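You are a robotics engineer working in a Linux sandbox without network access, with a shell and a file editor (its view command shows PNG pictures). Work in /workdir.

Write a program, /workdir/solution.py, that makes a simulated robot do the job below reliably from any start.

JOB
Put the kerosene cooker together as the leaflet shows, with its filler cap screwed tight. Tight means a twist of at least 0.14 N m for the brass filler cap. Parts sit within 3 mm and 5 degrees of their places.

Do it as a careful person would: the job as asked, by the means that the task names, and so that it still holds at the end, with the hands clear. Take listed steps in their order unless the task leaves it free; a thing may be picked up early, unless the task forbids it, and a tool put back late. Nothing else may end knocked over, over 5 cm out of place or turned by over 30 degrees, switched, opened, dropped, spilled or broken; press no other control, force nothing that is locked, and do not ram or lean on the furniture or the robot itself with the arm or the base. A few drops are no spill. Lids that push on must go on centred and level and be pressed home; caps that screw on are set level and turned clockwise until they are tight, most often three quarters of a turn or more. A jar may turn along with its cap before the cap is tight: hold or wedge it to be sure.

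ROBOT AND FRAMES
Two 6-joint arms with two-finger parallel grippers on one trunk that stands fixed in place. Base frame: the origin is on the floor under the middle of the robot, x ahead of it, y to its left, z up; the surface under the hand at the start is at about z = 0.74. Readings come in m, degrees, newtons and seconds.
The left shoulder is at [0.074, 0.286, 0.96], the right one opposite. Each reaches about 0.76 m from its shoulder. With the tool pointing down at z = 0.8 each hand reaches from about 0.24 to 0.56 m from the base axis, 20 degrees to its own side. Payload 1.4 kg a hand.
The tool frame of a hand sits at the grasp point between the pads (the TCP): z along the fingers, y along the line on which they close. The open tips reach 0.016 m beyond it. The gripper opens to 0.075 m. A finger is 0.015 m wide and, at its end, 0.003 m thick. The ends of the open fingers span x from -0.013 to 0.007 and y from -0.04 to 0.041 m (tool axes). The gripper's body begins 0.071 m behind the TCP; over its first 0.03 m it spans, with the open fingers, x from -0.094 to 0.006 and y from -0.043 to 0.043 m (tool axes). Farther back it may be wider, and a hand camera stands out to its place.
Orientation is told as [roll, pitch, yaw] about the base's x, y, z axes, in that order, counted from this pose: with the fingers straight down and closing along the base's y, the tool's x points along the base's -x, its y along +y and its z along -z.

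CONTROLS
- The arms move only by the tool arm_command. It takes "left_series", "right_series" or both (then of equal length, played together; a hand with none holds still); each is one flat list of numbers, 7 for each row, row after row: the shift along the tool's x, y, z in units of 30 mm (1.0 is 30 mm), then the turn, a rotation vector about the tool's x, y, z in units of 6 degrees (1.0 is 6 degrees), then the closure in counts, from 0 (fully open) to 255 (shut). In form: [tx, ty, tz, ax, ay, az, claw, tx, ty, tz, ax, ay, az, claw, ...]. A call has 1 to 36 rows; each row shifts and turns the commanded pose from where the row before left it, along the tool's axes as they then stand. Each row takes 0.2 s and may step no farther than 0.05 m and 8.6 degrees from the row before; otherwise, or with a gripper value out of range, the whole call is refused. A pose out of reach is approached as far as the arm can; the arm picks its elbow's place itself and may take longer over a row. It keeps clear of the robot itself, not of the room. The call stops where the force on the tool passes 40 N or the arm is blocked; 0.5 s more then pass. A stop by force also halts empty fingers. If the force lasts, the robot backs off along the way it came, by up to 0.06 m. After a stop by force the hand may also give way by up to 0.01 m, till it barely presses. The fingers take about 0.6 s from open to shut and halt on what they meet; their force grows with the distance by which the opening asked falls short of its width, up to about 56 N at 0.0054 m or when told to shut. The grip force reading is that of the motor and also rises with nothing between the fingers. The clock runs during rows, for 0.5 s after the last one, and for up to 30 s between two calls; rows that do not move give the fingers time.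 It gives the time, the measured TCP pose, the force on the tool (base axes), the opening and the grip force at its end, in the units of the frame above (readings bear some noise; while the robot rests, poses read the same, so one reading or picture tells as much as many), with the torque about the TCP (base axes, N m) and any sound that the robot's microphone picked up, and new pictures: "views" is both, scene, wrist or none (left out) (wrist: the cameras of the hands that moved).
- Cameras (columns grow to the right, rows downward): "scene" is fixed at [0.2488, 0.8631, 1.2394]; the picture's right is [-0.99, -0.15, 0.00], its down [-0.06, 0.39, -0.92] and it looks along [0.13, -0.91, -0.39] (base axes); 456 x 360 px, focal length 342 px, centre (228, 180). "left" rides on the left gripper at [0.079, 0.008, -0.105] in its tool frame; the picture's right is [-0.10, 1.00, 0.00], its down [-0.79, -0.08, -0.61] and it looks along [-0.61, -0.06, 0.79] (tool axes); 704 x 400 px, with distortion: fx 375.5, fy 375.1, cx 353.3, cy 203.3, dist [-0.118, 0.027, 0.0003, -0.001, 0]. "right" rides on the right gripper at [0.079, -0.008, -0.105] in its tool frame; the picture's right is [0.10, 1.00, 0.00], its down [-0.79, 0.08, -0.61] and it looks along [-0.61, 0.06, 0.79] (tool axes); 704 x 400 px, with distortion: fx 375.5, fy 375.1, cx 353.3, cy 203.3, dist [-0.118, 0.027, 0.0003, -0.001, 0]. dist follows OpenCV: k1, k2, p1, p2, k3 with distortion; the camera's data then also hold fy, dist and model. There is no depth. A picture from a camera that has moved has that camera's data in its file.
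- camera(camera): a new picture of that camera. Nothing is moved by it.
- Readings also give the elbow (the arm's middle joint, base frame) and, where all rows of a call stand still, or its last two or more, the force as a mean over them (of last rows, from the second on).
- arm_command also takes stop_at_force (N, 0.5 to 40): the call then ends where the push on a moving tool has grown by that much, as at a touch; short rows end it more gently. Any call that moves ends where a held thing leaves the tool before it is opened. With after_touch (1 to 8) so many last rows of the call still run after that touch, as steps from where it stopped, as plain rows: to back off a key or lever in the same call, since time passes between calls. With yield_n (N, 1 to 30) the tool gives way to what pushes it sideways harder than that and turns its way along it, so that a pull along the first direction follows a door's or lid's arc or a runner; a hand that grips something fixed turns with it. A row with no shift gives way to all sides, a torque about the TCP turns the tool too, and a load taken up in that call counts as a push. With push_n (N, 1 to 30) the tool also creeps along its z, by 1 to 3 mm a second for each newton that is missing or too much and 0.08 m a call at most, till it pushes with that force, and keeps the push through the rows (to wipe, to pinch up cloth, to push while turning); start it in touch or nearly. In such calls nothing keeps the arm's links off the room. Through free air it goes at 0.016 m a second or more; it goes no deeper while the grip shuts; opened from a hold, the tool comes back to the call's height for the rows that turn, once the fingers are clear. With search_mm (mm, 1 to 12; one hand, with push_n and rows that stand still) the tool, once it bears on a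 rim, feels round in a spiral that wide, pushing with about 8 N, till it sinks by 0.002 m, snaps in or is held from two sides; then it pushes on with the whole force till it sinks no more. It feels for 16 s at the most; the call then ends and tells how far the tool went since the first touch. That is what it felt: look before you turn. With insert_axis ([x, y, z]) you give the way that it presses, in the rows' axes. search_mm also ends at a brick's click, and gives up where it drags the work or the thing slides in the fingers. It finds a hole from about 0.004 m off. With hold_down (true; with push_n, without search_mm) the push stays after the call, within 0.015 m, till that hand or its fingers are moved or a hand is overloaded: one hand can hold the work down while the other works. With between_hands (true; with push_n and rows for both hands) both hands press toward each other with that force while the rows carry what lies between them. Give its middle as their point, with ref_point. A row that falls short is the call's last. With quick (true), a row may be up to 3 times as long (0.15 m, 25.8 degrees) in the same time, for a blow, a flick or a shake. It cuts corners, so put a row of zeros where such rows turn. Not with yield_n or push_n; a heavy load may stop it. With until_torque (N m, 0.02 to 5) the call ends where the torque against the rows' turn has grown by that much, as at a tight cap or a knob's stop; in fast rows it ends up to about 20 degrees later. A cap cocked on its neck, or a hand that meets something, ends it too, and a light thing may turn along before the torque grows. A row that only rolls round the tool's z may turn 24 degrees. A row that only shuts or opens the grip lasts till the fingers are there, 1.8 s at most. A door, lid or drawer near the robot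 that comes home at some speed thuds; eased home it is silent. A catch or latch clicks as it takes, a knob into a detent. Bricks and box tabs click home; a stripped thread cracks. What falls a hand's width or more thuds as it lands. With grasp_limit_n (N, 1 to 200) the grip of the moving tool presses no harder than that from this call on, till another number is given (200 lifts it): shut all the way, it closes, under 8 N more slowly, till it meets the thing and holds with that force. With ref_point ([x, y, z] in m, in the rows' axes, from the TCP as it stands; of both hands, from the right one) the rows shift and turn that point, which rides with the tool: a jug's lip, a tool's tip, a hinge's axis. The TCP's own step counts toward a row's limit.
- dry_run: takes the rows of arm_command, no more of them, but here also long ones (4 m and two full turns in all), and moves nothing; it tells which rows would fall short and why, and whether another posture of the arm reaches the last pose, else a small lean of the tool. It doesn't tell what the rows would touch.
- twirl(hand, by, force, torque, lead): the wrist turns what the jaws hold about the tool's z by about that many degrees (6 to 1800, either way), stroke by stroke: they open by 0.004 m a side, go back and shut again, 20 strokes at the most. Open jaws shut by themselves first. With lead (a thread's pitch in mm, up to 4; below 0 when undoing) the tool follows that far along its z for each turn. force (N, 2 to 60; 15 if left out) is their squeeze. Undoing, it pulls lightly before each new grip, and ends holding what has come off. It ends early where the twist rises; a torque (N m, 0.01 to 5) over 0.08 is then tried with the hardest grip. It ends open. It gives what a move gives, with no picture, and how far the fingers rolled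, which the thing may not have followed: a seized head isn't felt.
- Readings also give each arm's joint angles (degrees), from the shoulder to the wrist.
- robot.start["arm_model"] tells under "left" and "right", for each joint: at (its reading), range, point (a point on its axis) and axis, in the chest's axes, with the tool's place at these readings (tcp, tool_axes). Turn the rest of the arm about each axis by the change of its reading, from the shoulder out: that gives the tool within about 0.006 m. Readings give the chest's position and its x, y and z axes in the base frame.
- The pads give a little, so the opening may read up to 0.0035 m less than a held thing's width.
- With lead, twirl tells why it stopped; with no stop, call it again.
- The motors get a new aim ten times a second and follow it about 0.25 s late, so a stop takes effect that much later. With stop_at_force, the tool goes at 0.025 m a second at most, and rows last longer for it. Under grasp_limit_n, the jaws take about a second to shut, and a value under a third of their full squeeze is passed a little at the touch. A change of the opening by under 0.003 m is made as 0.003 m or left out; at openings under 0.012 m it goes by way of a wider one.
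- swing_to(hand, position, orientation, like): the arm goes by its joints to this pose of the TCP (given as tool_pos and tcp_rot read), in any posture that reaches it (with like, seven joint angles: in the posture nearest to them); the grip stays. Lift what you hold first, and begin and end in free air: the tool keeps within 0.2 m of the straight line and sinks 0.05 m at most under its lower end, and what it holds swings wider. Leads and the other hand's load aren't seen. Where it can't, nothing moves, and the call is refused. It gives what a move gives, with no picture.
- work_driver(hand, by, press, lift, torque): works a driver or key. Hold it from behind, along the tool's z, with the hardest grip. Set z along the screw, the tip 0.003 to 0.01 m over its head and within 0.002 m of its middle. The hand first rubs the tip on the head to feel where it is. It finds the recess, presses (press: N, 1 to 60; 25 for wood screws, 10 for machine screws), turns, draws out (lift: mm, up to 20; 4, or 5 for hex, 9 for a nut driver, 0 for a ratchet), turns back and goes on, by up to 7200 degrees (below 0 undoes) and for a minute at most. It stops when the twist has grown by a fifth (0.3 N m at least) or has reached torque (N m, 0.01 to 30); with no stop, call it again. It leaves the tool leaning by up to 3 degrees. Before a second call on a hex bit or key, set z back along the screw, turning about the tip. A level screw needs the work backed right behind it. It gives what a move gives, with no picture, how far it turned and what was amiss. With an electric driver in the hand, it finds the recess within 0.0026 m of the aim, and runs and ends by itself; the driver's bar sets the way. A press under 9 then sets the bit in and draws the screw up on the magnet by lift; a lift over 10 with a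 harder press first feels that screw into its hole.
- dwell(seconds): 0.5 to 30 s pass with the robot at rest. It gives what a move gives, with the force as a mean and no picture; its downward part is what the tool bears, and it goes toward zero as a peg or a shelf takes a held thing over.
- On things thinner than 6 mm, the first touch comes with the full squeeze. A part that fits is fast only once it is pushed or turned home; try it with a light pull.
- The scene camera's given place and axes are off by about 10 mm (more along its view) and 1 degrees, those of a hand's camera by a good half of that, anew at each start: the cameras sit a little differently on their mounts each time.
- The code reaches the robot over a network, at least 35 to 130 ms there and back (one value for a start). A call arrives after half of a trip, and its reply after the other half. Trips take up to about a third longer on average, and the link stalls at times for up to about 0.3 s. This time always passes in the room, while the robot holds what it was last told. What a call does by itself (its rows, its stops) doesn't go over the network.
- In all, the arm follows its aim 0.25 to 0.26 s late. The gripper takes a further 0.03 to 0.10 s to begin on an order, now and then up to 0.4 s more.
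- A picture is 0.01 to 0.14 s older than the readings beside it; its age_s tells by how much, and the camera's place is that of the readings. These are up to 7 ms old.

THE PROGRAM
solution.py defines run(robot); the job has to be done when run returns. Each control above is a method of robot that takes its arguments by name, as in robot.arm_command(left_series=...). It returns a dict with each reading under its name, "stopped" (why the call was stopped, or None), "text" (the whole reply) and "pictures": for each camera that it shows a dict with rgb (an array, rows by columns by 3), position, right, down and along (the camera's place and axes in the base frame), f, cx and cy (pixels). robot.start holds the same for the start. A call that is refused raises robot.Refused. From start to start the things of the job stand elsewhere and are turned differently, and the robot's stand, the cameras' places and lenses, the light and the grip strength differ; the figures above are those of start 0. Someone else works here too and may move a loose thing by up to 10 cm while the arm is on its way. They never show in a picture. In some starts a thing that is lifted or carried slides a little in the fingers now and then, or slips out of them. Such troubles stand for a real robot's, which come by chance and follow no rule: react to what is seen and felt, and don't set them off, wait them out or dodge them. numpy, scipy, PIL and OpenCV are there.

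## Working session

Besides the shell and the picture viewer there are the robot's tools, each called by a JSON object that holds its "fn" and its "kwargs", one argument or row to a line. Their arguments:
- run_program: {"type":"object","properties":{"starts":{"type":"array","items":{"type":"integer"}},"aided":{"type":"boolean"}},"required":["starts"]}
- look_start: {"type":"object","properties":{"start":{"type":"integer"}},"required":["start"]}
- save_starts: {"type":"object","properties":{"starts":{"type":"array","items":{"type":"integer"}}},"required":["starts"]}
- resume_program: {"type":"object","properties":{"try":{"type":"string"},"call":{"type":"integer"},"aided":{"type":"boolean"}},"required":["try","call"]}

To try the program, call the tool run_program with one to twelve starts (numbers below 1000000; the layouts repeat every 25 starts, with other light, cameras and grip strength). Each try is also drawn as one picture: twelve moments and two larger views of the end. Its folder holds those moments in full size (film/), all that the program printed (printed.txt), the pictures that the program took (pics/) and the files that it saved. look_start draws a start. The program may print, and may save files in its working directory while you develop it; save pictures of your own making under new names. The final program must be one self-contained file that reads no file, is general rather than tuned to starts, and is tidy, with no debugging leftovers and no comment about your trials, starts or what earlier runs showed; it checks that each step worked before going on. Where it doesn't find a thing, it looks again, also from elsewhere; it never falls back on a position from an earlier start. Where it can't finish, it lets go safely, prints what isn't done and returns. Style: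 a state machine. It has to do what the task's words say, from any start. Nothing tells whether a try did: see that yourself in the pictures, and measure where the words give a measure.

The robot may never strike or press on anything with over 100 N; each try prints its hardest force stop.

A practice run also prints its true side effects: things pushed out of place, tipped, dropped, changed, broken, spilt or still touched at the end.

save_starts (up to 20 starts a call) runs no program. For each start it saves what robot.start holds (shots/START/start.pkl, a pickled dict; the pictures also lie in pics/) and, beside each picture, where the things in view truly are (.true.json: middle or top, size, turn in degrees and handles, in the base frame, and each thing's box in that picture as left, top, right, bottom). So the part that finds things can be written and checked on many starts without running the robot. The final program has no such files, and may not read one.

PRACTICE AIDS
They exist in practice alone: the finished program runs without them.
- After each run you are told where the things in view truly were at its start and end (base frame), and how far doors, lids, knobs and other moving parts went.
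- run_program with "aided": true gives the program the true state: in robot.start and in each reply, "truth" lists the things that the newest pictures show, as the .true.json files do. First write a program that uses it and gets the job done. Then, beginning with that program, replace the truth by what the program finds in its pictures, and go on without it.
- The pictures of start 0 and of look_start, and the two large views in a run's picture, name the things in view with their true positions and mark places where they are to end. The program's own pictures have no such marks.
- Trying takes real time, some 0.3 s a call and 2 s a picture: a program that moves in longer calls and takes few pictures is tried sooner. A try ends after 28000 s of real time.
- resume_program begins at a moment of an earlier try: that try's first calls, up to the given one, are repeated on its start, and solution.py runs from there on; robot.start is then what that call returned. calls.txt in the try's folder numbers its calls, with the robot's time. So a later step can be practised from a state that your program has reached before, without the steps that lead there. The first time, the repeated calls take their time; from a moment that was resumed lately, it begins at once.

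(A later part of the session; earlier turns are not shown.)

{"fn": "run_program", "kwargs": {
  "starts": [0],
  "aided": true
}}

```text
start 0: the program ran to its end; ended at 424 s after 180 calls; force stops 0; side effects: stove jacket is still touched; picture: runs/008_start0/film.png
truly, at the start (base frame, m): teal kerosene tank middle [0.44, -0.08, 0.787], turned -90.0 degrees; wick burner middle [0.297, 0.127, 0.791], turned -22.0 degrees; capped inner sleeve middle [0.286, 0.32, 0.791], turned -20.0 degrees; pierced outer sleeve middle [0.515, 0.26, 0.789], turned 37.0 degrees; red heat jacket middle [0.531, 0.119, 0.797], turned -168.0 degrees; cooker leg middle [0.295, -0.425, 0.827], turned -90.0 degrees; cooker leg middle [0.365, -0.425, 0.827], turned -90.0 degrees; cooker leg middle [0.435, -0.425, 0.827], turned -90.0 degrees; cooker leg middle [0.505, -0.425, 0.827], turned -90.0 degrees; black pan support middle [0.55, -0.297, 0.765], turned -62.0 degrees; brass filler cap middle [0.356, -0.239, 0.762], turned 10.0 degrees; cream work board middle [0.4, -0.08, 0.754], turned -90.0 degrees
truly, at the end (base frame, m): teal kerosene tank middle [0.44, -0.08, 0.787], turned -90.0 degrees; wick burner middle [0.441, -0.079, 0.846], turned -45.0 degrees; capped inner sleeve middle [0.442, -0.078, 0.89], turned -61.0 degrees; pierced outer sleeve middle [0.442, -0.079, 0.888], turned 5.0 degrees; red heat jacket middle [0.521, 0.123, 0.812], turned -172.0 degrees; cooker leg middle [0.295, -0.425, 0.827], turned -90.0 degrees; cooker leg middle [0.365, -0.425, 0.827], turned -90.0 degrees; cooker leg middle [0.435, -0.425, 0.827], turned -90.0 degrees; cooker leg middle [0.505, -0.425, 0.827], turned -90.0 degrees; black pan support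 middle [0.55, -0.297, 0.765], turned -62.0 degrees; brass filler cap middle [0.356, -0.239, 0.762], turned 10.0 degrees; kerosene cooker leaflet middle [0.749, 0.174, 0.873], turned -101.0 degrees; cream work board middle [0.4, -0.08, 0.754], turned -90.0 degrees
l w2.1 F[-0.2, 1.1, -0.5] q[-46.5  39.7  66.1  42.3  91.5  -3.9] off [1.6 0.7 2.3] [-0.   0.   0.4]
 pic47 c159 r [ 0.  -0.4  0.2 -0.1  0.  -0. ] tan46 bur41 jac68 boa75 out55 outer sleeve: true [  0.   1. 136.] tilt 0 z [0.851, 0.926] | err [ 1.1 -1.4  1. ] est tilt 0.4
push c160 t379.2 l w2.1 F[0.6, -1.0, 3.2] q[-46.4  39.9  65.8  42.7  91.2  -3.5] off [0.4 0.5 2. ] [ 0.2 -0.2  0.3]
 pic48 c161 r [-0.1 -0.4  0.3 -0.   0.  -0. ] tan46 bur42 jac70 boa74 out56 outer sleeve: true [ -1.   2. 136.] tilt 0 z [0.851, 0.926] | err [ 1.9 -2.5  1.2] est tilt 0.0
open c163 t383.0 l w15.0 F[-1.4, 1.1, -0.9] q[-46.5  40.   65.5  42.8  91.2  -3.7] 
 pic49 c165 r [ 0.1 -0.4  0.2  0.   0.   0. ] tan48 bur42 inn30 jac67 boa73 out55 outer sleeve: true [ -1.   2. 136.] tilt 0 z [0.851, 0.925] | err [ 2.6 -3.3  1.4] est tilt 0.2
 pic50 c166 l [ 0.5 -0.2 -1.2 -0.1 -0.   0.1] inn46 leg45 leg32 leg33 leg31 sup44 boa64 out12 outer sleeve: true [ -1.   2. 136.] tilt 0 z [0.851, 0.925] | err [ 2.6 -3.3  1.4] est tilt 0.2
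===== jacket left 1.3 pitch 36.0
 pic51 c172 l [ 0.4 -0.2 -0.4  0.  -0.1  0.1] tan60 jac61 sup44 boa70 jacket: true [-199.   91.   45.] tilt 0 z [0.752, 0.842] | err [-0.3  0.3  0.1] est tilt 0.1
 pic52 c177 l [ 0.8  1.3 -0.5 -0.   0.  -0.1] tan53 jac57 sup39 boa61 jacket: true [-199.   91.   45.] tilt 0 z [0.752, 0.842] | err [-0.3  0.3  0.1] est tilt 0.1
 pic53 c180 l [ 1.2  0.  -0.5 -0.1  0.1  0.2] tan58 sup40 boa67 jac61 jacket: true [-203.   81.   60.] tilt 2 z [0.766, 0.859] | err [-0.2  0.6  0.1] est tilt 1.6
picked c180 t424.3 l w2.1 F[0.4, 0.2, -0.6] q[-14.2  36.2  89.   24.9  92.9   2.6] 
Traceback (most recent call last):
  File "solution.py", line 1399, in run
    try: experiment(c)
         ~~~~~~~~~~^^^
  File "solution.py", line 1425, in experiment
    t=P[k][0];side,arm,o=do(c,t,lambda:w.frame_of(tank)@shift(z=z*MM),watch);letgo(c,t,tank)
                         ~~^^^^^^^^^^^^^^^^^^^^^^^^^^^^^^^^^^^^^^^^^^^^^^^^^
  File "solution.py", line 1408, in do
    target=c.hover(thing,seat_of,watch)
  File "solution.py", line 1327, in hover
    arm.travel(arm.solve(target(hold.lift + 0.012)))
    ~~~~~~~~~~^^^^^^^^^^^^^^^^^^^^^^^^^^^^^^^^^^^^^^
  File "solution.py", line 1060, in travel
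    for node in Room(self.world, self.side).route(goal, margin):
                ~~~~~~~~~~~~~~~~~~~~~~~~~~~~~~~~~^^^^^^^^^^^^^^
  File "solution.py", line 988, in route
    raise Trouble(f"no clear way for the {side} arm")
<run_path>.Trouble: no clear way for the left arm
```

```bash
cd /workdir; cut -c1-200 runs/008_start0/printed.txt | head -75
```

```text
 pic0 c5 l [ -2.5 -10.2  -4.3   0.1  -4.9   0.3] tan52 out43 jac60 leg29 leg28 sup39 cap59 boa60 leg47 
 pic1 c8 l [ 0.7  0.1 -0.7 -0.1  0.1  0.2] tan46 jac54 leg24 leg29 leg24 sup32 cap50 boa62 bur39 
 pic2 c11 l [ 1.3 -0.3  0.4 -0.2  0.1 -0.1] tan52 out50 jac64 sup43 boa69 bur49 
 pic3 c14 l [ 0.5 -0.5 -0.3  0.  -0.   0.2] tan49 bur34 inn57 out57 leg57 sup34 cap59 boa61 
 pic4 c17 l [ 0.4  0.6 -0.1  0.1  0.   0.1] tan49 out52 jac56 boa66 
 pic5 c20 l [ 0.8  1.6 -0.6 -0.   0.1  0.1] tan42 bur33 inn49 out55 jac61 boa49 
 pic6 c24 r [ 1.9 -5.9  1.4  1.6  1.5 -0.8] tan52 bur33 inn29 out49 jac68 sup43 boa72 
 pic7 c27 r [-2.1  0.6 -0.1 -0.3  0.2 -0.1] tan52 bur37 inn36 jac63 boa72 
 pic8 c30 r [0.  0.6 0.5 0.1 0.  0. ] tan52 out51 jac63 leg37 sup41 cap47 boa65 leg45 
 pic9 c33 r [-0.9  1.   0.4 -0.1 -0.1 -0.1] tan56 bur34 out53 jac74 leg-1 leg42 leg30 sup37 cap62 boa60 leg59 
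 pic10 c36 r [-0.1  0.4  0.2 -0.4 -0.1  0. ] tan48 jac64 leg35 sup39 boa63 leg49 
 pic11 c39 r [-0.6 -0.6  0.3 -0.1 -0.1 -0. ] tan48 jac53 leg45 leg41 leg28 sup40 cap66 boa58 
===== burner right 0.1 pitch 20.0
 pic12 c47 r [ 0.2 -0.8  1.1  0.   0.   0.1] inn42 out57 jac65 boa75 bur29 burner: true [-207. -143.   39.] tilt 0 z [0.752, 0.83] | err [-0.4  0.1  0.2] est tilt 0.1
 pic13 c52 r [ 0.2  0.3  0.2 -0.  -0.  -0.1] bur24 inn38 out58 jac63 boa72 burner: true [-207. -143.   39.] tilt 0 z [0.752, 0.83] | err [-0.4  0.1  0.2] est tilt 0.1
 pic14 c55 r [ 1.   0.5  0.7 -0.   0.2 -0. ] tan67 inn37 out54 jac67 boa73 bur27 burner: true [-201. -146.   50.] tilt 2 z [0.761, 0.843] | err [-0.2  0.   0.3] est tilt 2.1
picked c55 t111.4 r w13.1 F[2.1, 2.6, -2.9] q[61.6 42.4 76.8 39.8 91.   9.4] 
 pic15 c59 r [ 0.3 -1.1 -0.1  0.  -0.1  0.1] tan51 out51 jac60 sup38 boa73 bur28 burner: true [ -1.  -1. 113.] tilt 1 z [0.825, 0.905] | err [ 0.7 -0.2 -0. ] est tilt 1.0
 pic16 c62 l [ 0.8  2.5 -0.9 -0.2  0.   0.1] tan39 leg17 leg19 leg13 leg11 sup22 cap36 boa55 jac53 bur29 burner: true [ -1.  -1. 113.] tilt 1 z [0.825, 0.905] | err [ 0.8 -0.5 -0. ] est tilt 0.9
hover c65 t138.0 r w13.1 F[1.0, -0.8, -1.1] q[30.1 27.2 88.9 41.1 88.2  0.9] off [0.5 1.3 1.3] [ 0.1 -0.1  0.2]
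 pic17 c66 r [-0.2  0.2  0.2  0.  -0.   0. ] tan53 out47 jac57 sup36 boa76 bur28 burner: true [ -2.   1. 110.] tilt 0 z [0.823, 0.901] | err [ 0.3 -0.3  0.3] est tilt 0.2
 pic18 c67 l [ 0.5  0.1 -0.3 -0.1 -0.  -0. ] tan50 jac55 leg20 leg16 leg23 leg13 sup25 cap52 boa59 bur31 burner: true [ -2.   1. 110.] tilt 0 z [0.823, 0.901] | err [ 0.5 -0.2  0.2] est tilt 0.5
hover c68 t143.4 r w13.1 F[1.5, 0.0, -1.9] q[29.8 27.3 88.9 41.2 87.8  1.1] off [0.4 0.5 0.5] [-0. -0.  0.]
 pic19 c69 r [-0.2  0.   0.1 -0.   0.   0. ] tan50 bur27 out51 jac57 sup37 boa74 burner: true [ -1.   0. 109.] tilt 0 z [0.822, 0.901] | err [0.4 0.6 0.5] est tilt 0.0
 pic20 c70 l [ 0.7  0.  -0.7 -0.2 -0.   0. ] tan49 bur31 jac56 leg26 leg28 leg30 leg25 sup37 cap52 boa61 burner: true [ -1.   0. 109.] tilt 0 z [0.822, 0.901] | err [0.6 0.7 0.4] est tilt 0.0
hover c72 t152.0 r w13.1 F[-0.8, -0.8, -2.7] q[29.9 27.5 89.2 41.  87.8  1.1] off [-0.6  0.1 -0.3] [-0.1  0.2  0. ]
down c73 t156.4 r w13.1 F[-0.1, 0.1, -2.0] q[29.9 28.2 91.1 38.  87.8  0.8] off [1.5 0.4 0.4] [-0.  -0.2  0.2]
 pic21 c74 l [ 0.7  0.1 -0.8 -0.1 -0.   0. ] tan50 jac54 leg26 leg21 leg25 leg32 cap51 boa60 bur33 burner: true [-1.  1. 94.] tilt 0 z [0.807, 0.886] | err [0.2 0.3 0.5] est tilt 0.1
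push c75 t160.6 r w13.1 F[0.7, 1.3, 1.5] q[29.8 28.1 91.4 37.7 87.9  0.8] off [ 1.  -0.4 -0.3] [-0.1 -0.2  0.1]
 pic22 c76 l [ 0.8  0.1 -0.9 -0.1 -0.   0. ] tan51 jac53 leg26 leg19 leg24 leg35 cap53 boa61 bur30 burner: true [ 0.  1. 94.] tilt 0 z [0.807, 0.885] | err [ 0.5  0.1 -0.3] est tilt 0.2
open c78 t164.6 r w32.1 F[-0.7, -0.9, -0.5] q[29.8 28.1 91.3 37.8 87.9  0.7] 
 pic23 c80 l [ 0.8  0.1 -0.9 -0.1  0.   0. ] tan50 jac54 leg30 leg22 leg20 leg21 cap50 boa59 bur32 burner: true [-1.  1. 94.] tilt 0 z [0.807, 0.885] | err [-0.2  0.1  0.4] est tilt 0.3
 pic24 c81 r [-0.4 -0.1 -0.3  0.  -0.   0. ] tan54 bur31 out48 jac66 sup48 boa73 burner: true [-1.  1. 94.] tilt 0 z [0.807, 0.885] | err [-0.1  0.2  0.4] est tilt 0.4
===== inner sleeve right 2.1 pitch 52.0
 pic25 c88 r [-0.8  0.9  0.4 -0.2 -0.2 -0.2] inn39 boa77 inner sleeve: true [-400. -154.   39.] tilt 0 z [0.752, 0.83] | err [-1.  -0.2 -0. ] est tilt 0.0
 pic26 c93 r [-1.2  0.4  0.4 -0.1 -0.1  0. ] inn31 boa75 inner sleeve: true [-400. -154.   39.] tilt 0 z [0.752, 0.83] | err [-1.  -0.2  0. ] est tilt 0.0
 pic27 c96 r [ 0.6 -0.2  0.7 -0.1  0.1 -0.1] boa79 inn41 inner sleeve: true [-395. -156.   53.] tilt 2 z [0.765, 0.846] | err [-1.   0.4  0.8] est tilt 1.3
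picked c96 t211.5 r w12.5 F[1.1, 2.9, -1.1] q[70.2 57.2 58.9  9.6 88.2  1.6] 
 pic28 c101 r [-0.9 -0.6  0.1  0.  -0.2  0. ] out42 jac57 boa78 inn37 inner sleeve: true [  3.   1. 181.] tilt 1 z [0.893, 0.972] | err [-0.6  0.5  0.4] est tilt 0.2
 pic29 c104 l [-0.5  1.1 -0.6 -0.2 -0.1 -0.1] tan52 bur35 inn30 jac63 leg10 sup24 boa74 inner sleeve: true [  3.   1. 181.] tilt 1 z [0.893, 0.972] | err [-0.1  0.   0.3] est tilt 0.2
hover c107 t244.4 r w12.5 F[0.0, -0.1, -0.9] q[ 29.4   0.7 116.8   8.4  87.2   1.3] off [1.  0.8 1.6] [-0.  -0.1  0.3]
 pic30 c108 r [-0.9 -0.4  0.3 -0.1 -0.  -0. ] inn38 out39 jac55 boa83 inner sleeve: true [ -1.   1. 179.] tilt 1 z [0.891, 0.97] | err [0.1 1.  0.4] est tilt 0.1
 pic31 c109 l [ 0.3  0.3 -0.5 -0.2 -0.  -0. ] tan50 bur36 inn28 jac61 leg26 sup42 boa73 inner sleeve: true [ -1.   1. 179.] tilt 1 z [0.891, 0.97] | err [0.1 1.  0.4] est tilt 0.1
hover c112 t256.3 r w12.5 F[1.3, 0.6, -1.1] q[ 29.6   0.5 117.6   8.   88.    1.6] off [-0.5 -1.  -1.3] [-0.3 -0.1 -0.2]
 pic32 c113 r [-0.8  0.   0.5 -0.   0.  -0. ] inn40 out46 jac59 boa82 inner sleeve: true [  1.   0. 176.] tilt 1 z [0.888, 0.967] | err [-0.2  0.2  0.3] est tilt 0.3
 pic33 c114 l [ 0.3  0.2 -0.7 -0.  -0.   0. ] tan53 bur36 inn27 jac64 leg23 sup40 boa76 inner sleeve: true [  1.   0. 176.] tilt 1 z [0.888, 0.967] | err [-0.2  0.2  0.3] est tilt 0.3
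hover c115 t261.0 r w12.5 F[-0.7, -0.9, -1.0] q[ 29.6   0.5 117.7   7.6  87.5   1.7] off [-0.3 -0.1  0.7] [ 0.1 -0.1  0.1]
down c116 t268.8 r w12.5 F[-1.6, -0.3, -1.3] q[ 29.8   3.6 123.5  -1.4  87.9   1.8] off [1.4 1.6 2.2] [ 0.  -0.2 -0.1]
 pic34 c117 l [ 0.3  0.6 -0.6  0.   0.   0. ] tan51 bur36 jac63 leg25 sup41 boa77 inn33 inner sleeve: true [ -2.   2. 138.] tilt 1 z [0.851, 0.93] | err [-0.3 -0.5  1.2] est tilt 0.5
push c118 t272.9 r w12.5 F[0.9, 1.0, 4.0] q[ 29.3   3.5 124.   -2.1  87.1   1.7] off [1.9 1.  2. ] [0.  0.1 0. ]
 pic35 c119 l [ 0.4  0.8 -0.9 -0.  -0.   0.1] tan53 bur37 jac63 leg26 sup44 boa73 inn34 inner sleeve: true [ -2.   2. 138.] tilt 0 z [0.851, 0.929] | err [0.7 0.5 0.9] est tilt 0.1
open c121 t276.9 r w31.5 F[-0.4, 0.0, -0.4] q[ 29.3   3.5 123.9  -2.3  87.2   1.8] 
 pic36 c123 l [ 0.4  0.9 -0.8 -0.   0.   0.1] tan53 bur38 jac64 leg26 sup43 boa74 inn35 inner sleeve: true [ -2.   2. 138.] tilt 0 z [0.851, 0.929] | err [1.6 1.1 0.5] est tilt 0.6
 pic37 c124 r [-0.7  0.1 -0.3 -0.1 -0.1 -0.1] out44 jac53 boa80 inn39 inner sleeve: true [ -2.   2. 138.] tilt 0 z [0.851, 0.929] | err [0.7 0.2 0.6] est tilt 0.3
===== outer sleeve left 1.1 pitch 36.0
 pic38 c131 l [ 0.7 -0.1 -0.6  0.1 -0.   0. ] out47 jac53 boa71 outer sleeve: true [-340.   75.   37.] tilt 0 z [0.752, 0.826] | err [-0.3  0.  -0.2] est tilt 0.3
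 pic39 c134 l [ 0.7 -0.4 -0.6 -0.1 -0.1  0. ] out45 jac57 boa72 outer sleeve: true [-340.   75.   37.] tilt 0 z [0.752, 0.826] | err [-0.3  0.  -0.2] est tilt 0.3
 pic40 c137 l [ 0.7 -0.  -0.6 -0.   0.1  0.2] jac56 boa73 out48 outer sleeve: true [-341.   68.   57.] tilt 2 z [0.771, 0.848] | err [-1.   0.7  0.5] est tilt 1.7
picked c137 t316.4 l w2.1 F[0.6, 0.3, -0.9] q[ -9.2  27.4 105.5  16.6  90.1  -1.8] 
 pic41 c143 l [ 1.2 -0.9 -0.2  0.  -0.   0.2] leg34 leg34 leg35 leg33 sup41 boa65 out48 outer sleeve: true [  0.  -2. 177.] tilt 0 z [0.892, 0.967] | err [-1.  -1.2  0.8] est tilt 0.5
 pic42 c146 r [-0.2 -1.3  0.1  0.1  0.1  0.1] tan47 bur38 inn0 out47 jac71 boa74 outer sleeve: true [  1.  -2. 177.] tilt 0 z [0.892, 0.967] | err [-0.6 -0.2  0.6] est tilt 0.3
hover c149 t351.1 l w2.1 F[-1.4, 0.7, -1.3] q[-46.4  40.   56.6  51.7  91.5  -3.5] off [-0.1  1.8  0.7] [0.2 0.1 0.2]
 pic43 c150 l [ 0.7  0.1 -0.5 -0.1  0.   0.1] out45 leg55 leg35 leg36 leg36 sup42 boa64 outer sleeve: true [ -1.   0. 176.] tilt 0 z [0.89, 0.965] | err [-1.7 -0.7  0.1] est tilt 0.3
 pic44 c151 r [-0.3 -0.3  0.4 -0.1  0.1 -0.1] tan48 bur40 inn28 out46 jac70 boa75 outer sleeve: true [ -1.   0. 176.] tilt 0 z [0.89, 0.965] | err [-1.2 -0.3  0. ] est tilt 0.3
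hover c154 t363.0 l w2.1 F[-0.4, 0.5, -0.8] q[-46.6  40.   57.1  51.1  91.7  -3.8] off [-0.9 -0.6 -1.4] [-0.1  0.2 -0. ]
 pic45 c155 l [ 0.5  0.8 -0.7 -0.1 -0.  -0.1] out47 leg50 leg38 leg34 leg36 sup43 boa64 outer sleeve: true [  0.   0. 174.] tilt 0 z [0.888, 0.963] | err [-0.6 -1.2  0. ] est tilt 0.2
 pic46 c156 r [-0.2 -0.3  0.3 -0.1  0.   0. ] tan49 bur39 inn29 out50 jac70 boa74 outer sleeve: true [  0.   0. 174.] tilt 0 z [0.888, 0.963] | err [-0.2 -0.8 -0.1] est tilt 0.2
hover c157 t367.6 l w2.1 F[-0.4, 0.5, -1.7] q[-46.6  40.   57.5  50.8  91.8  -3.5] off [-0.3 -0.3 -0.7] [ 0.1  0.1 -0.3]
down c158 t375.2 l w2.1 F[-0.2, 1.1, -0.5] q[-46.5  39.7  66.1  42.3  91.5  -3.9] off [1.6 0.7 2.3] [-0.   0.   0.4]
 pic47 c159 r [ 0.  -0.4  0.2 -0.1  0.  -0. ] tan46 bur41 jac68 boa75 out55 outer sleeve: true [  0.   1. 136.] tilt 0 z [0.851, 0.926] | err [ 1.1 -1.4  1. ] est tilt 0.4
push c160 t379.2 l w2.1 F[0.6, -1.0, 3.2] q[-46.4  39.9  65.8  42.7  91.2  -3.5] off [0.4 0.5 2. ] [ 0.2 -0.2  0.3]
 pic48 c161 r [-0.1 -0.4  0.3 -0.   0.  -0. ] tan46 bur42 jac70 boa74 out56 outer sleeve: true [ -1.   2. 136.] tilt 0 z [0.851, 0.926] | err [ 1.9 -2.5  1.2] est tilt 0.0
open c163 t383.0 l w15.0 F[-1.4, 1.1, -0.9] q[-46.5  40.   65.5  42.8  91.2  -3.7] 
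 pic49 c165 r [ 0.1 -0.4  0.2  0.   0.   0. ] tan48 bur42 inn30 jac67 boa73 out55 outer sleeve: true [ -1.   2. 136.] tilt 0 z [0.851, 0.925] | err [ 2.6 -3.3  1.4] est tilt 0.2
 pic50 c166 l [ 0.5 -0.2 -1.2 -0.1 -0.   0.1] inn46 leg45 leg32 leg33 leg31 sup44 boa64 out12 outer sleeve: true [ -1.   2. 136.] tilt 0 z [0.851, 0.925] | err [ 2.6 -3.3  1.4] est tilt 0.2
```

View /workdir/runs/008_start0/film.png

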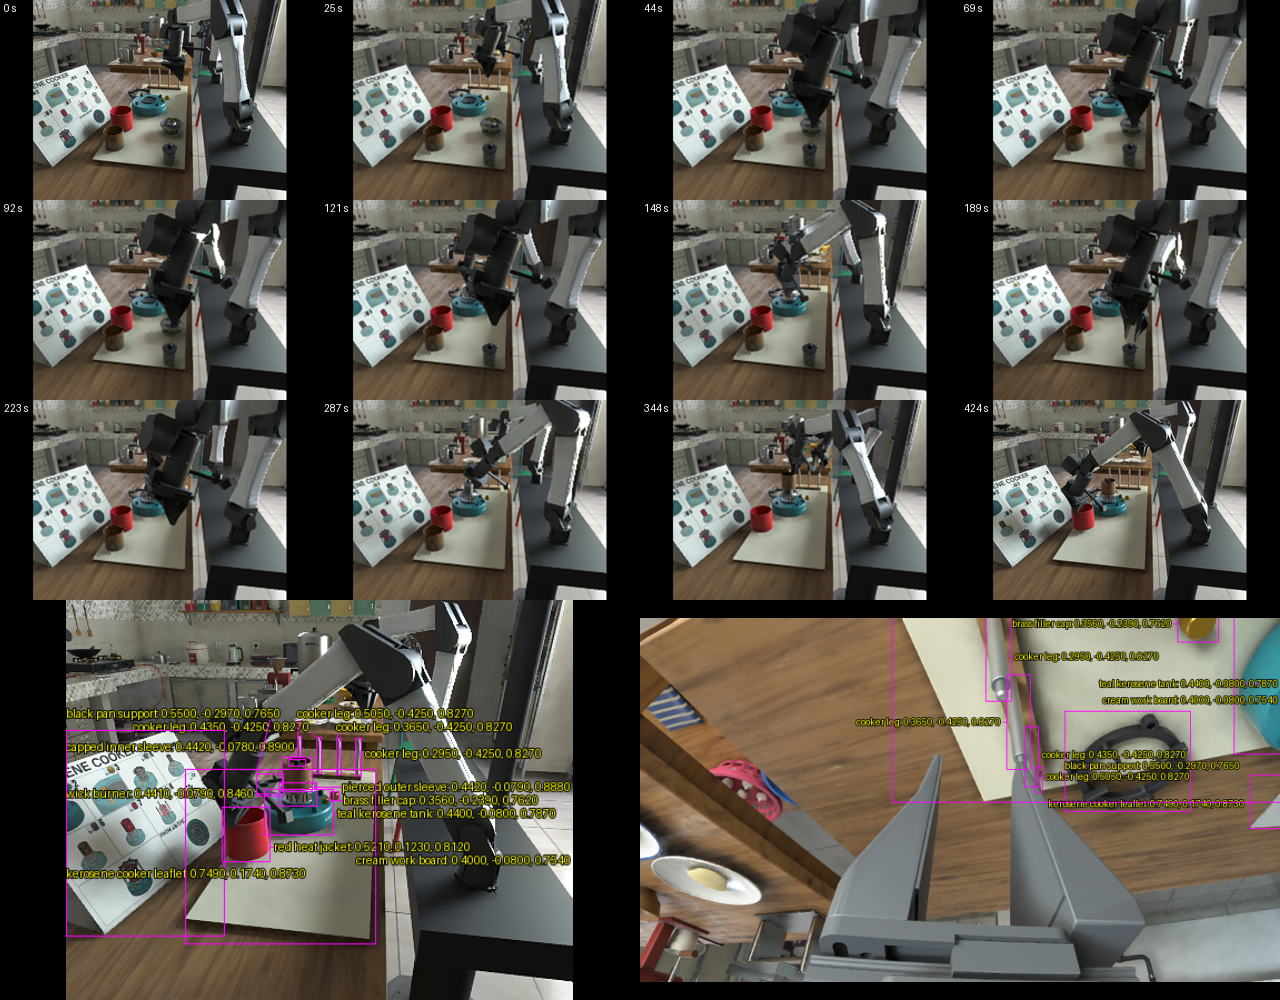

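```bash
cd /workdir && ls && wc -l src/* tools/* && cat build.sh && cat src/a_geometry.py src/b_shapes.py
```

```text
build.sh
d
lib.py
pics
runs
shots
solution.py
src
start0
tools
v
   224 src/a_geometry.py
   172 src/b_shapes.py
   165 src/c_vision.py
   329 src/d_world.py
   230 src/e_arm.py
   114 src/f_plan.py
   101 src/g_job.py
    98 tools/base.py
    29 tools/dv.py
    17 tools/e1.py
    16 tools/f1.py
    10 tools/f2.py
    80 tools/f3.py
    27 tools/fake.py
    66 tools/hook.py
    21 tools/kin0.py
    14 tools/mont.py
    80 tools/off.py
   107 tools/sfm.py
    34 tools/shapes.py
    12 tools/t1.py
    18 tools/t2.py
    12 tools/t3.py
    13 tools/t4.py
    41 tools/t5.py
    20 tools/t6.py
   190 tools/vis.py
    28 tools/x1.py
  2268 total
#!/bin/bash
# build.sh [extra files]
cd /workdir; cat src/[a-z]_*.py > lib.py; cat lib.py "$@" > solution.py
"""Assembles the kerosene cooker with two arms and their hand cameras.

Models of the parts are matched to the edges in each picture. One Kalman filter keeps the poses
of the parts together with the errors of the arms and of the camera mounts. Grasps, viewpoints
and paths are chosen against that model, and a state machine runs and checks the steps.
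Lengths are in metres and angles in radians, except in the tables of sizes (mm, degrees).
"""
import itertools

import cv2
import numpy as np
from scipy.sparse.csgraph import dijkstra
from scipy.spatial.transform import Rotation

MM = 1e-3
DEG = np.pi / 180
UP = np.array([0.0, 0.0, 1.0])
SIDES = ("left", "right")


class Trouble(Exception):
    """A step did not work out; the message says how."""


# ---------------------------------------------------------------- geometry

def length(v):
    return np.linalg.norm(v, axis=-1)


def unit(v):
    return v / np.maximum(length(v), 1e-12)[..., None]


def skew(v):
    return np.array([[0, -v[2], v[1]], [v[2], 0, -v[0]], [-v[1], v[0], 0]])


def turn(axis, angle):
    """Rotation about a unit axis; an array of angles gives a stack."""
    k, angle = skew(axis), np.asarray(angle, float)[..., None, None]
    return np.eye(3) + np.sin(angle) * k + (1 - np.cos(angle)) * (k @ k)


def rotation(vector):
    return turn(unit(np.asarray(vector, float)), length(vector))


def pose(rot=np.eye(3), at=(0, 0, 0)):
    rot, at = np.asarray(rot), np.asarray(at)
    out = np.zeros(np.broadcast_shapes(rot.shape[:-2], at.shape[:-1]) + (4, 4))
    out[..., :3, :3], out[..., :3, 3], out[..., 3, 3] = rot, at, 1
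    return out


def shift(x=0.0, y=0.0, z=0.0):
    return pose(at=(x, y, z))


def spin(angle):
    return pose(turn(UP, angle))


def inverse(frame):
    rot = np.swapaxes(frame[..., :3, :3], -1, -2)
    return pose(rot, -(rot @ frame[..., :3, 3:])[..., 0])


def carry(frame, points):
    """Points (or one point) of a frame, told in its parent."""
    points = np.asarray(points, float)
    at = frame[..., :3, 3] if points.ndim == 1 else frame[..., None, :3, 3]
    return points @ np.swapaxes(frame[..., :3, :3], -1, -2) + at


def nudge(twist):
    """The pose for a shift and a rotation vector."""
    return pose(rotation(twist[3:]), twist[:3])


def twist_of(frame):
    return np.r_[frame[:3, 3], Rotation.from_matrix(frame[:3, :3]).as_rotvec()]


def adjoint(frame):
    """Takes a twist from a frame to its parent."""
    rot = frame[:3, :3]
    return np.block([[rot, skew(frame[:3, 3]) @ rot], [np.zeros((3, 3)), rot]])


def angle_between(a, b):
    return np.arctan2(length(np.cross(a, b)), np.sum(a * b, axis=-1))


def swing(a, b):
    """The least rotation that takes direction a to direction b."""
    return turn(unit(np.cross(a, b)), angle_between(a, b))


def spread(x, y, z, roll, pitch, yaw):
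    """Standard deviations of a pose from mm and degrees."""
    return np.array([x * MM, y * MM, z * MM, roll * DEG, pitch * DEG, yaw * DEG])


# ---------------------------------------------------------------- the robot's build

DOWN = np.diag([-1.0, 1.0, -1.0])
SHOULDER = {"left": np.array([0.06, 0.3, 0.96]), "right": np.array([0.06, -0.3, 0.96])}
JOINT_AXES = np.array([(0, 0, 1), (0, 1, 0), (0, 1, 0), (0, 1, 0), (-1, 0, 0), (0, 0, -1)], float)
JOINT_POINTS = np.array([(0, 0, 0), (20, 0, 0), (20, 0, 264), (265, 0, 324), (265, 0, 250),
                         (265, 0, 250)]) * MM
JOINT_ZERO = np.array([0, 0, 90, 90, 90, 0]) * DEG
JOINT_LOW = np.array([-110, -60, 28, -85, 6, -115]) * DEG
JOINT_HIGH = np.array([110, 115, 170, 85, 174, 115]) * DEG
WRIST_TO_TCP = np.array([44, 0, 166.3]) * MM
CAMERA_AT = np.array([79, 0, -105]) * MM
OPEN = 75 * MM


def chain(side, q):
    """Tool pose, joint places and joint axes for joint angles, or for a stack of them."""
    rot = np.broadcast_to(np.eye(3), q.shape[:-1] + (3, 3))
    origin, places, axes = SHOULDER[side], [], []
    for j, (axis, point) in enumerate(zip(JOINT_AXES, JOINT_POINTS)):
        places.append(origin + rot @ point)
        axes.append(rot @ axis)
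        rot = rot @ turn(axis, q[..., j] - JOINT_ZERO[j])
        origin = places[-1] - rot @ point
    rot = rot @ DOWN
    return pose(rot, places[-1] + rot @ WRIST_TO_TCP), np.stack(places, -2), np.stack(axes, -2)


def solve_joints(side, tool):
    """Joint angles for tool poses; NaN where the arm is too short."""
    wrist = carry(tool, -WRIST_TO_TCP) - SHOULDER[side]
    heading = np.arctan2(wrist[..., 1], wrist[..., 0])
    rot = turn(UP, -heading) @ tool[..., :3, :3]
    pitch = np.arctan2(rot[..., 0, 2], -rot[..., 2, 2])
    out = length(wrist[..., :2]) - 0.02 - 0.074 * np.sin(pitch)
    high = wrist[..., 2] + 0.074 * np.cos(pitch)
    upper, fore, span = 0.264, np.hypot(0.245, 0.06), np.hypot(out, high)
    span = np.where((span < upper + fore) & (span > 0.05), span, np.nan)
    lift = np.arctan2(out, high) - np.arccos((upper**2 + span**2 - fore**2) / (2 * upper * span))
    bend = np.arccos((span**2 - upper**2 - fore**2) / (2 * upper * fore)) + np.arctan2(0.06, 0.245)
    ahead = np.cos(pitch)[..., None] * rot[..., 0, :] + np.sin(pitch)[..., None] * rot[..., 2, :]
    return np.stack([heading, lift, bend, np.pi - pitch - lift - bend,
                     np.arccos(np.clip(rot[..., 1, 2], -1, 1)),
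                     np.arctan2(ahead[..., 1], -ahead[..., 0])], -1)


def jacobian(side, q):
    """Twists of the tool about the base's origin, one column for each joint."""
    _, places, axes = chain(side, q)
    return np.c_[np.cross(places, axes), axes].T


def levers(side, q):
    """Lever of the hand's weight about each joint."""
    tool, places, axes = chain(side, q)
    weight = carry(tool, (-0.04, 0, -0.13))[..., None, :]
    return np.sum(np.cross(weight - places, -UP) * axes, -1)


def leaning(heading, pitch, roll=0.0):
    """Tool orientation: fingers down, leant forward by pitch toward a heading."""
    return turn(UP, heading) @ turn((1, 0, 0), roll) @ turn((0, -1, 0), pitch) @ DOWN


def corners(x, y, z):
    return np.array(list(itertools.product(x, y, z)), float)


# A finger in the tool frame, with y counted outward from its pad.
FINGER_PIECES = [np.array(piece, float) * MM for piece in (
    [(6, -1, 16.5), (6, 2.7, 16.5), (2, -1, 17), (-8, -1, 13.5), (-8, 2.5, 13.5), (6, 7.6, -12),
     (6, 0.5, -12), (-30, 7.6, -12), (-30, 0.5, -12)],
    [(6, 7.6, -12), (6, 0.5, -12), (-30, 7.6, -12), (-30, 0.5, -12), (7, 21, -45), (7, 24, -62),
     (6, 2, -62), (-49, 1, -30), (-49, 15, -30), (-60, 2, -62), (-60, 24, -62)],
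    [(-49, 1, -30), (-49, 15, -30), (-85, 2, -49), (-85, 22, -49), (-94, 2, -66), (-94, 24, -66),
     (-60, 2, -62), (-60, 24, -62)])]
FINGER_EDGES = np.array([[(5.9, 2.6, 16.5), (6.1, 7.6, -12.1)],
                         [(6.1, 7.6, -12.1), (7.1, 20.4, -45.4)],
                         [(5.9, -0.7, 13.4), (6.2, 2.8, -47.7)],
                         [(-7.6, -0.2, 13.4), (-36.9, 1.0, -20.9)],
                         [(5.9, -0.7, 13.4), (-7.6, -0.2, 13.4)]]) * MM
PALM = corners((-94, 7), (-55, 55), (-95, -62)) * MM


def on_finger(points, sign, width):
    return (points + (0, width / 2, 0)) * (1, sign, 1)


def finger_balls():
    """Balls (x, y, z, radius) that fill one finger."""
    balls = []
    for z in (14, 10, 5, 0, -6, -13, -21, -30, -40, -52):
        half = np.interp(-z, (-16, 12, 45, 62), (1.4, 3.8, 10.5, 12))
        back = np.interp(-z, (-16, -13, 30, 49, 55), (-2, -8, -49, -85, -94))
        count = int((6 - back) / (half + 4)) + 2
        balls += [(x, half, z, half) for x in np.linspace(back + half, 6.5 - half, count)]
    return np.array(balls) * MM


FINGER_BALLS = finger_balls()
HAND_BALLS = np.array(
    [(x, y, -80, 20) for x in (-78, -55, -32, -10) for y in (-36, -12, 12, 36)]
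    + [(-44, 0, z, 36) for z in (-115, -145, -175)]
    + [(85, 0, -113, 33), (55, 0, -125, 12), (30, 0, -130, 12), (5, 0, -135, 12)]) * MM


def hand_balls(width):
    fingers = [np.c_[on_finger(FINGER_BALLS[:, :3], sign, width), FINGER_BALLS[:, 3]]
               for sign in (1, -1)]
    return np.vstack(fingers + [HAND_BALLS])


def link_balls(places):
    """Balls along the upper arm, the forearm and the wrist."""
    centres = [places[..., j, :] + t * (places[..., j + 1, :] - places[..., j, :])
               for j, count in ((1, 4), (2, 6), (3, 2)) for t in np.arange(1, count + 1) / count]
    centres = np.stack(centres, -2)
    return np.concatenate([centres, np.full(centres.shape[:-1] + (1,), 0.045)], -1)


# ---------------------------------------------------------------- shapes of the parts

BOX_SIGNS = corners((-1, 1), (-1, 1), (-1, 1))


class Shape:
    """A part made of lathed profiles and boxes, standing on its origin with z as its axis.

    lathes: (x, y, [(radius, z), ...]), each profile counter-clockwise.
    boxes: (x, y, heading, length, width, bottom, top).
    bulk: tubes (x, y, inner radius, outer radius, bottom, top) that hold the lathes, for collisions.
    """

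    def __init__(self, lathes=(), boxes=(), bulk=()):
        self.lathes = [(np.array([x, y, 0]) * MM, np.array(line) * MM) for x, y, line in lathes]
        self.boxes = [(pose(turn(UP, heading * DEG), np.array([x, y, (low + high) / 2]) * MM),
                       np.array([long, wide, high - low]) * MM / 2)
                      for x, y, heading, long, wide, low, high in boxes]
        self.bulk = np.array(bulk, float).reshape(-1, 6) * MM
        self.balls = self._balls()
        low, high = self.balls[:, :3].min(0), self.balls[:, :3].max(0)
        self.middle = (low + high) / 2
        self.reach = (length(self.balls[:, :3] - self.middle) + self.balls[:, 3]).max()
        self.height = max([top for *_, top in self.bulk] + [f[2, 3] + h[2] for f, h in self.boxes])

    def _balls(self):
        balls = []
        for x, y, _, radius, low, high in self.bulk:
            size = min(radius, (high - low) / 2, 7 * MM if radius < 10 * MM else 3 * MM)
            around = np.linspace(0, 2 * np.pi, int(2 * np.pi * (radius - size) / 0.013) + 2)[1:]
            for z in np.linspace(low + size, high - size, int((high - low) / 0.014) + 2):
                balls += [(x + (radius - size) * np.cos(a), y + (radius - size) * np.sin(a), z, size)
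                          for a in around]
        for frame, half in self.boxes:
            balls += [(*point, 0) for point in carry(frame, BOX_SIGNS * half)]
        return np.array(balls)

    def distance(self, points):
        """Signed distance of points from the part's bulk."""
        gaps = [np.stack([abs(np.hypot(points[..., 0] - x, points[..., 1] - y) - mid) - (outer - mid),
                          abs(points[..., 2] - (low + high) / 2) - (high - low) / 2], -1)
                for x, y, inner, outer, low, high in self.bulk
                for mid in [(inner + outer) / 2 if inner else 0]]
        gaps += [abs(carry(inverse(frame), points)) - half for frame, half in self.boxes]
        return np.min([length(np.maximum(gap, 0)) + np.minimum(gap.max(-1), 0) for gap in gaps], 0)

    def edges(self, eye, step):
        """Points and directions along the rims, creases and contours that face an eye."""
        found = [piece for at, line in self.lathes for piece in lathe_edges(at, line, eye, step)]
        found += [piece for frame, half in self.boxes for piece in box_edges(frame, half, eye, step)]
        return np.vstack([p for p, _ in found]), unit(np.vstack([t for _, t in found]))

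    def hides(self, points, eye):
        """Whether the part lies between each point and an eye."""
        far, way = length(eye - points), unit(eye - points)
        hit = np.zeros(len(points), bool)
        for at, line in self.lathes:
            hit |= lathe_hit(line, points - at, way, far)
        for frame, half in self.boxes:
            local, along = carry(inverse(frame), points), way @ frame[:3, :3] + 1e-12
            a, b = (-half - local) / along, (half - local) / along
            hit |= (np.maximum(np.minimum(a, b).max(1), MM)
                    < np.minimum(np.maximum(a, b).min(1), far))
        return hit


def lathe_edges(at, line, eye, step):
    eye = eye - at
    bearing, run = np.arctan2(eye[1], eye[0]), np.diff(line, axis=0)
    normal = unit(np.c_[run[:, 1], -run[:, 0]])
    sway = normal[:, 0] * np.hypot(eye[0], eye[1])
    limit = normal[:, 0] * line[:-1, 0] - normal[:, 1] * (eye[2] - line[:-1, 1])
    for i, (radius, z) in enumerate(line):
        if radius < 0.1 * MM:
            continue
        count = max(12, int(2 * np.pi * radius / step))
        around = (np.arange(count) + 0.5) * 2 * np.pi / count
        faces = [max(i - 1, 0), min(i, len(run) - 1)]
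        front = sway[faces, None] * np.cos(around) > limit[faces, None]
        convex = np.linalg.det(run[faces]) > -1e-12
        around = bearing + around[front.any(0) if convex else front.all(0)]
        cos, sin, zero = np.cos(around), np.sin(around), np.zeros(len(around))
        yield at + np.c_[radius * cos, radius * sin, zero + z], np.c_[-sin, cos, zero]
    for i in np.nonzero((normal[:, 0] > 0.1) & (abs(limit) < sway))[0]:
        count = int(length(run[i]) / step + 0.5)
        radius, z = (line[i] + (np.arange(count)[:, None] + 0.5) / max(count, 1) * run[i]).T
        for around in bearing + np.array([-1, 1]) * np.arccos(limit[i] / sway[i]):
            cos, sin = np.cos(around), np.sin(around)
            yield (at + np.c_[radius * cos, radius * sin, z],
                   np.tile([run[i, 0] * cos, run[i, 0] * sin, run[i, 1]], (count, 1)))


def box_edges(frame, half, eye, step):
    eye = carry(inverse(frame), eye)
    for signs, axis in itertools.product(BOX_SIGNS, range(3)):
        if signs[axis] < 0 and np.delete(signs * eye > half, axis).any():
            count = int(2 * half[axis] / step + 0.5)
            points = np.tile(signs * half, (count, 1))
            points[:, axis] += (np.arange(count) + 0.5) / max(count, 1) * 2 * half[axis]
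            yield carry(frame, points), np.tile(frame[:3, axis], (count, 1))


def lathe_hit(line, points, way, far):
    """Whether rays meet a lathed profile, between a millimetre from their start and their end."""
    rise = np.where(abs(way[:, 2]) < 1e-6, 1e-6, way[:, 2])
    a = np.sum(way[:, :2] ** 2, 1) + 1e-12
    b, c = np.sum(points[:, :2] * way[:, :2], 1), np.sum(points[:, :2] ** 2, 1)
    ends = (np.array([[line[:, 1].min() - 1e-5], [line[:, 1].max() + 1e-5]]) - points[:, 2]) / rise
    first, last = np.maximum(ends.min(0), MM), np.minimum(ends.max(0), far)
    t = np.clip(-b / a, first, last)
    near = (first < last) & ((a * t + 2 * b) * t + c < line[:, 0].max() ** 2)
    hit = np.zeros(len(points), bool)
    if near.any():
        a, b, c, rise = a[near], b[near], c[near], rise[near]
        radius, (widen, climb) = line[:-1, :1], np.diff(line, axis=0).T[:, :, None]
        u, v = (line[:-1, 1:] - points[near, 2]) / rise, (climb + 1e-7) / rise
        qa, qb = a * v * v - widen**2 + 1e-20, (a * u + b) * v - radius * widen
        root = qb * qb - qa * ((a * u + 2 * b) * u + c - radius**2)
        for sign in (-1, 1):
            along = (-qb + sign * np.sqrt(np.maximum(root, 0))) / qa
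            t = u + v * along
            hit[near] |= ((root > 0) & (along > 0) & (along < 1) & (t > MM) & (t < far[near])).any(0)
    return hit


def ring(inner, outer, low, high):
    return [(inner, low), (outer, low), (outer, high), (inner, high), (inner, low)]


def tube(inner, outer, height):
    return Shape([(0, 0, ring(inner, outer, 0, height))], bulk=[(0, 0, inner, outer, 0, height)])


def circle(radius, first):
    """Four places round an axis, with their bearings."""
    return [(radius * np.cos(a * DEG), radius * np.sin(a * DEG), a) for a in first + np.arange(4) * 90]


SOCKETS = circle(78, 45)
NECK = (0, -76)
KNOB = [(6.7, 76), (4.7, 78), (0, 78)]
SHAPES = {
    "board": Shape(boxes=[(0, 0, 0, 860, 340, -12, 0), (345.5, 0, 90, 241, 32, 0, 16)]),
    "tank": Shape(
        [(0, 0, [(0, 0), (90, 0), (95, 5), (95, 51), (91, 55), (42.9, 55), (42.9, 64.5), (40.6, 62),
                 (40.6, 55), (0, 55)]),
         (*NECK, [(9.3, 55), (9.3, 69.8), (0, 69.8)])]
        + [(x, y, [(8.4, 55), (8.4, 71.3), (6.2, 71.3), (4, 69), (4, 55)]) for x, y, _ in SOCKETS],
        bulk=[(0, 0, 0, 95, 0, 55), (0, 0, 40.6, 43, 55, 64.5), (*NECK, 0, 9.3, 55, 70)]
        + [(x, y, 0, 8.4, 55, 71.3) for x, y, _ in SOCKETS]),
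    "cap": Shape([(0, 0, [(0, 0), (13.5, 0), (13.5, 18.5), (0, 18.5)])], bulk=[(0, 0, 0, 13.5, 0, 19)]),
    "burner": Shape(
        [(0, 0, [(0, 0), (39.6, 0), (39.6, 11), (0, 11)]),
         (0, 0, [(0, 41.4), (52.4, 41.4), (52.4, 42.3), (43.9, 42.3), (43.9, 50.9), (42.6, 50.9),
                 (42.6, 42.3), (32.6, 42.3), (32.6, 50.9), (31.3, 50.9), (31.3, 42.3), (20.6, 42.3),
                 (20.6, 48.8), (17.6, 52.2), (6.7, 52.2)] + KNOB)],
        bulk=[(0, 0, 0, 39.6, 0, 40), (0, 0, 0, 52.4, 39, 43), (0, 0, 0, 44, 43, 52),
              (0, 0, 0, 6.7, 52, 78)]),
    "inner sleeve": Shape(
        [(0, 0, [(0, 0), (23.8, 0), (23.8, 58.3), (27.4, 58.3), (27.4, 60), (6.7, 60)] + KNOB)],
        bulk=[(0, 0, 0, 24, 0, 56), (0, 0, 0, 27.4, 56, 60), (0, 0, 0, 6.7, 60, 78)]),
    "outer sleeve": tube(36.2, 38, 74),
    "jacket": tube(47.4, 49.4, 90),
    "leg": Shape([(0, 0, [(0, 0), (2.5, 0), (4, 1.5), (4, 13), (6.3, 13), (6.3, 134), (4, 134),
                          (4, 145.5), (2.5, 147), (0, 147)])], bulk=[(0, 0, 0, 6.3, 0, 147)]),
    "support": Shape(
        [(0, 0, ring(59.6, 71.8, 0, 12))] + [(x, y, ring(4.2, 9.1, 0, 12)) for x, y, _ in SOCKETS],
        [(x, y, a, 38.7, 4.6, 12.5, 25.5) for x, y, a in circle(56.2, 0)],
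        bulk=[(0, 0, 59.6, 71.8, 0, 12)] + [(x, y, 0, 9.1, 0, 12) for x, y, _ in SOCKETS]),
}
```

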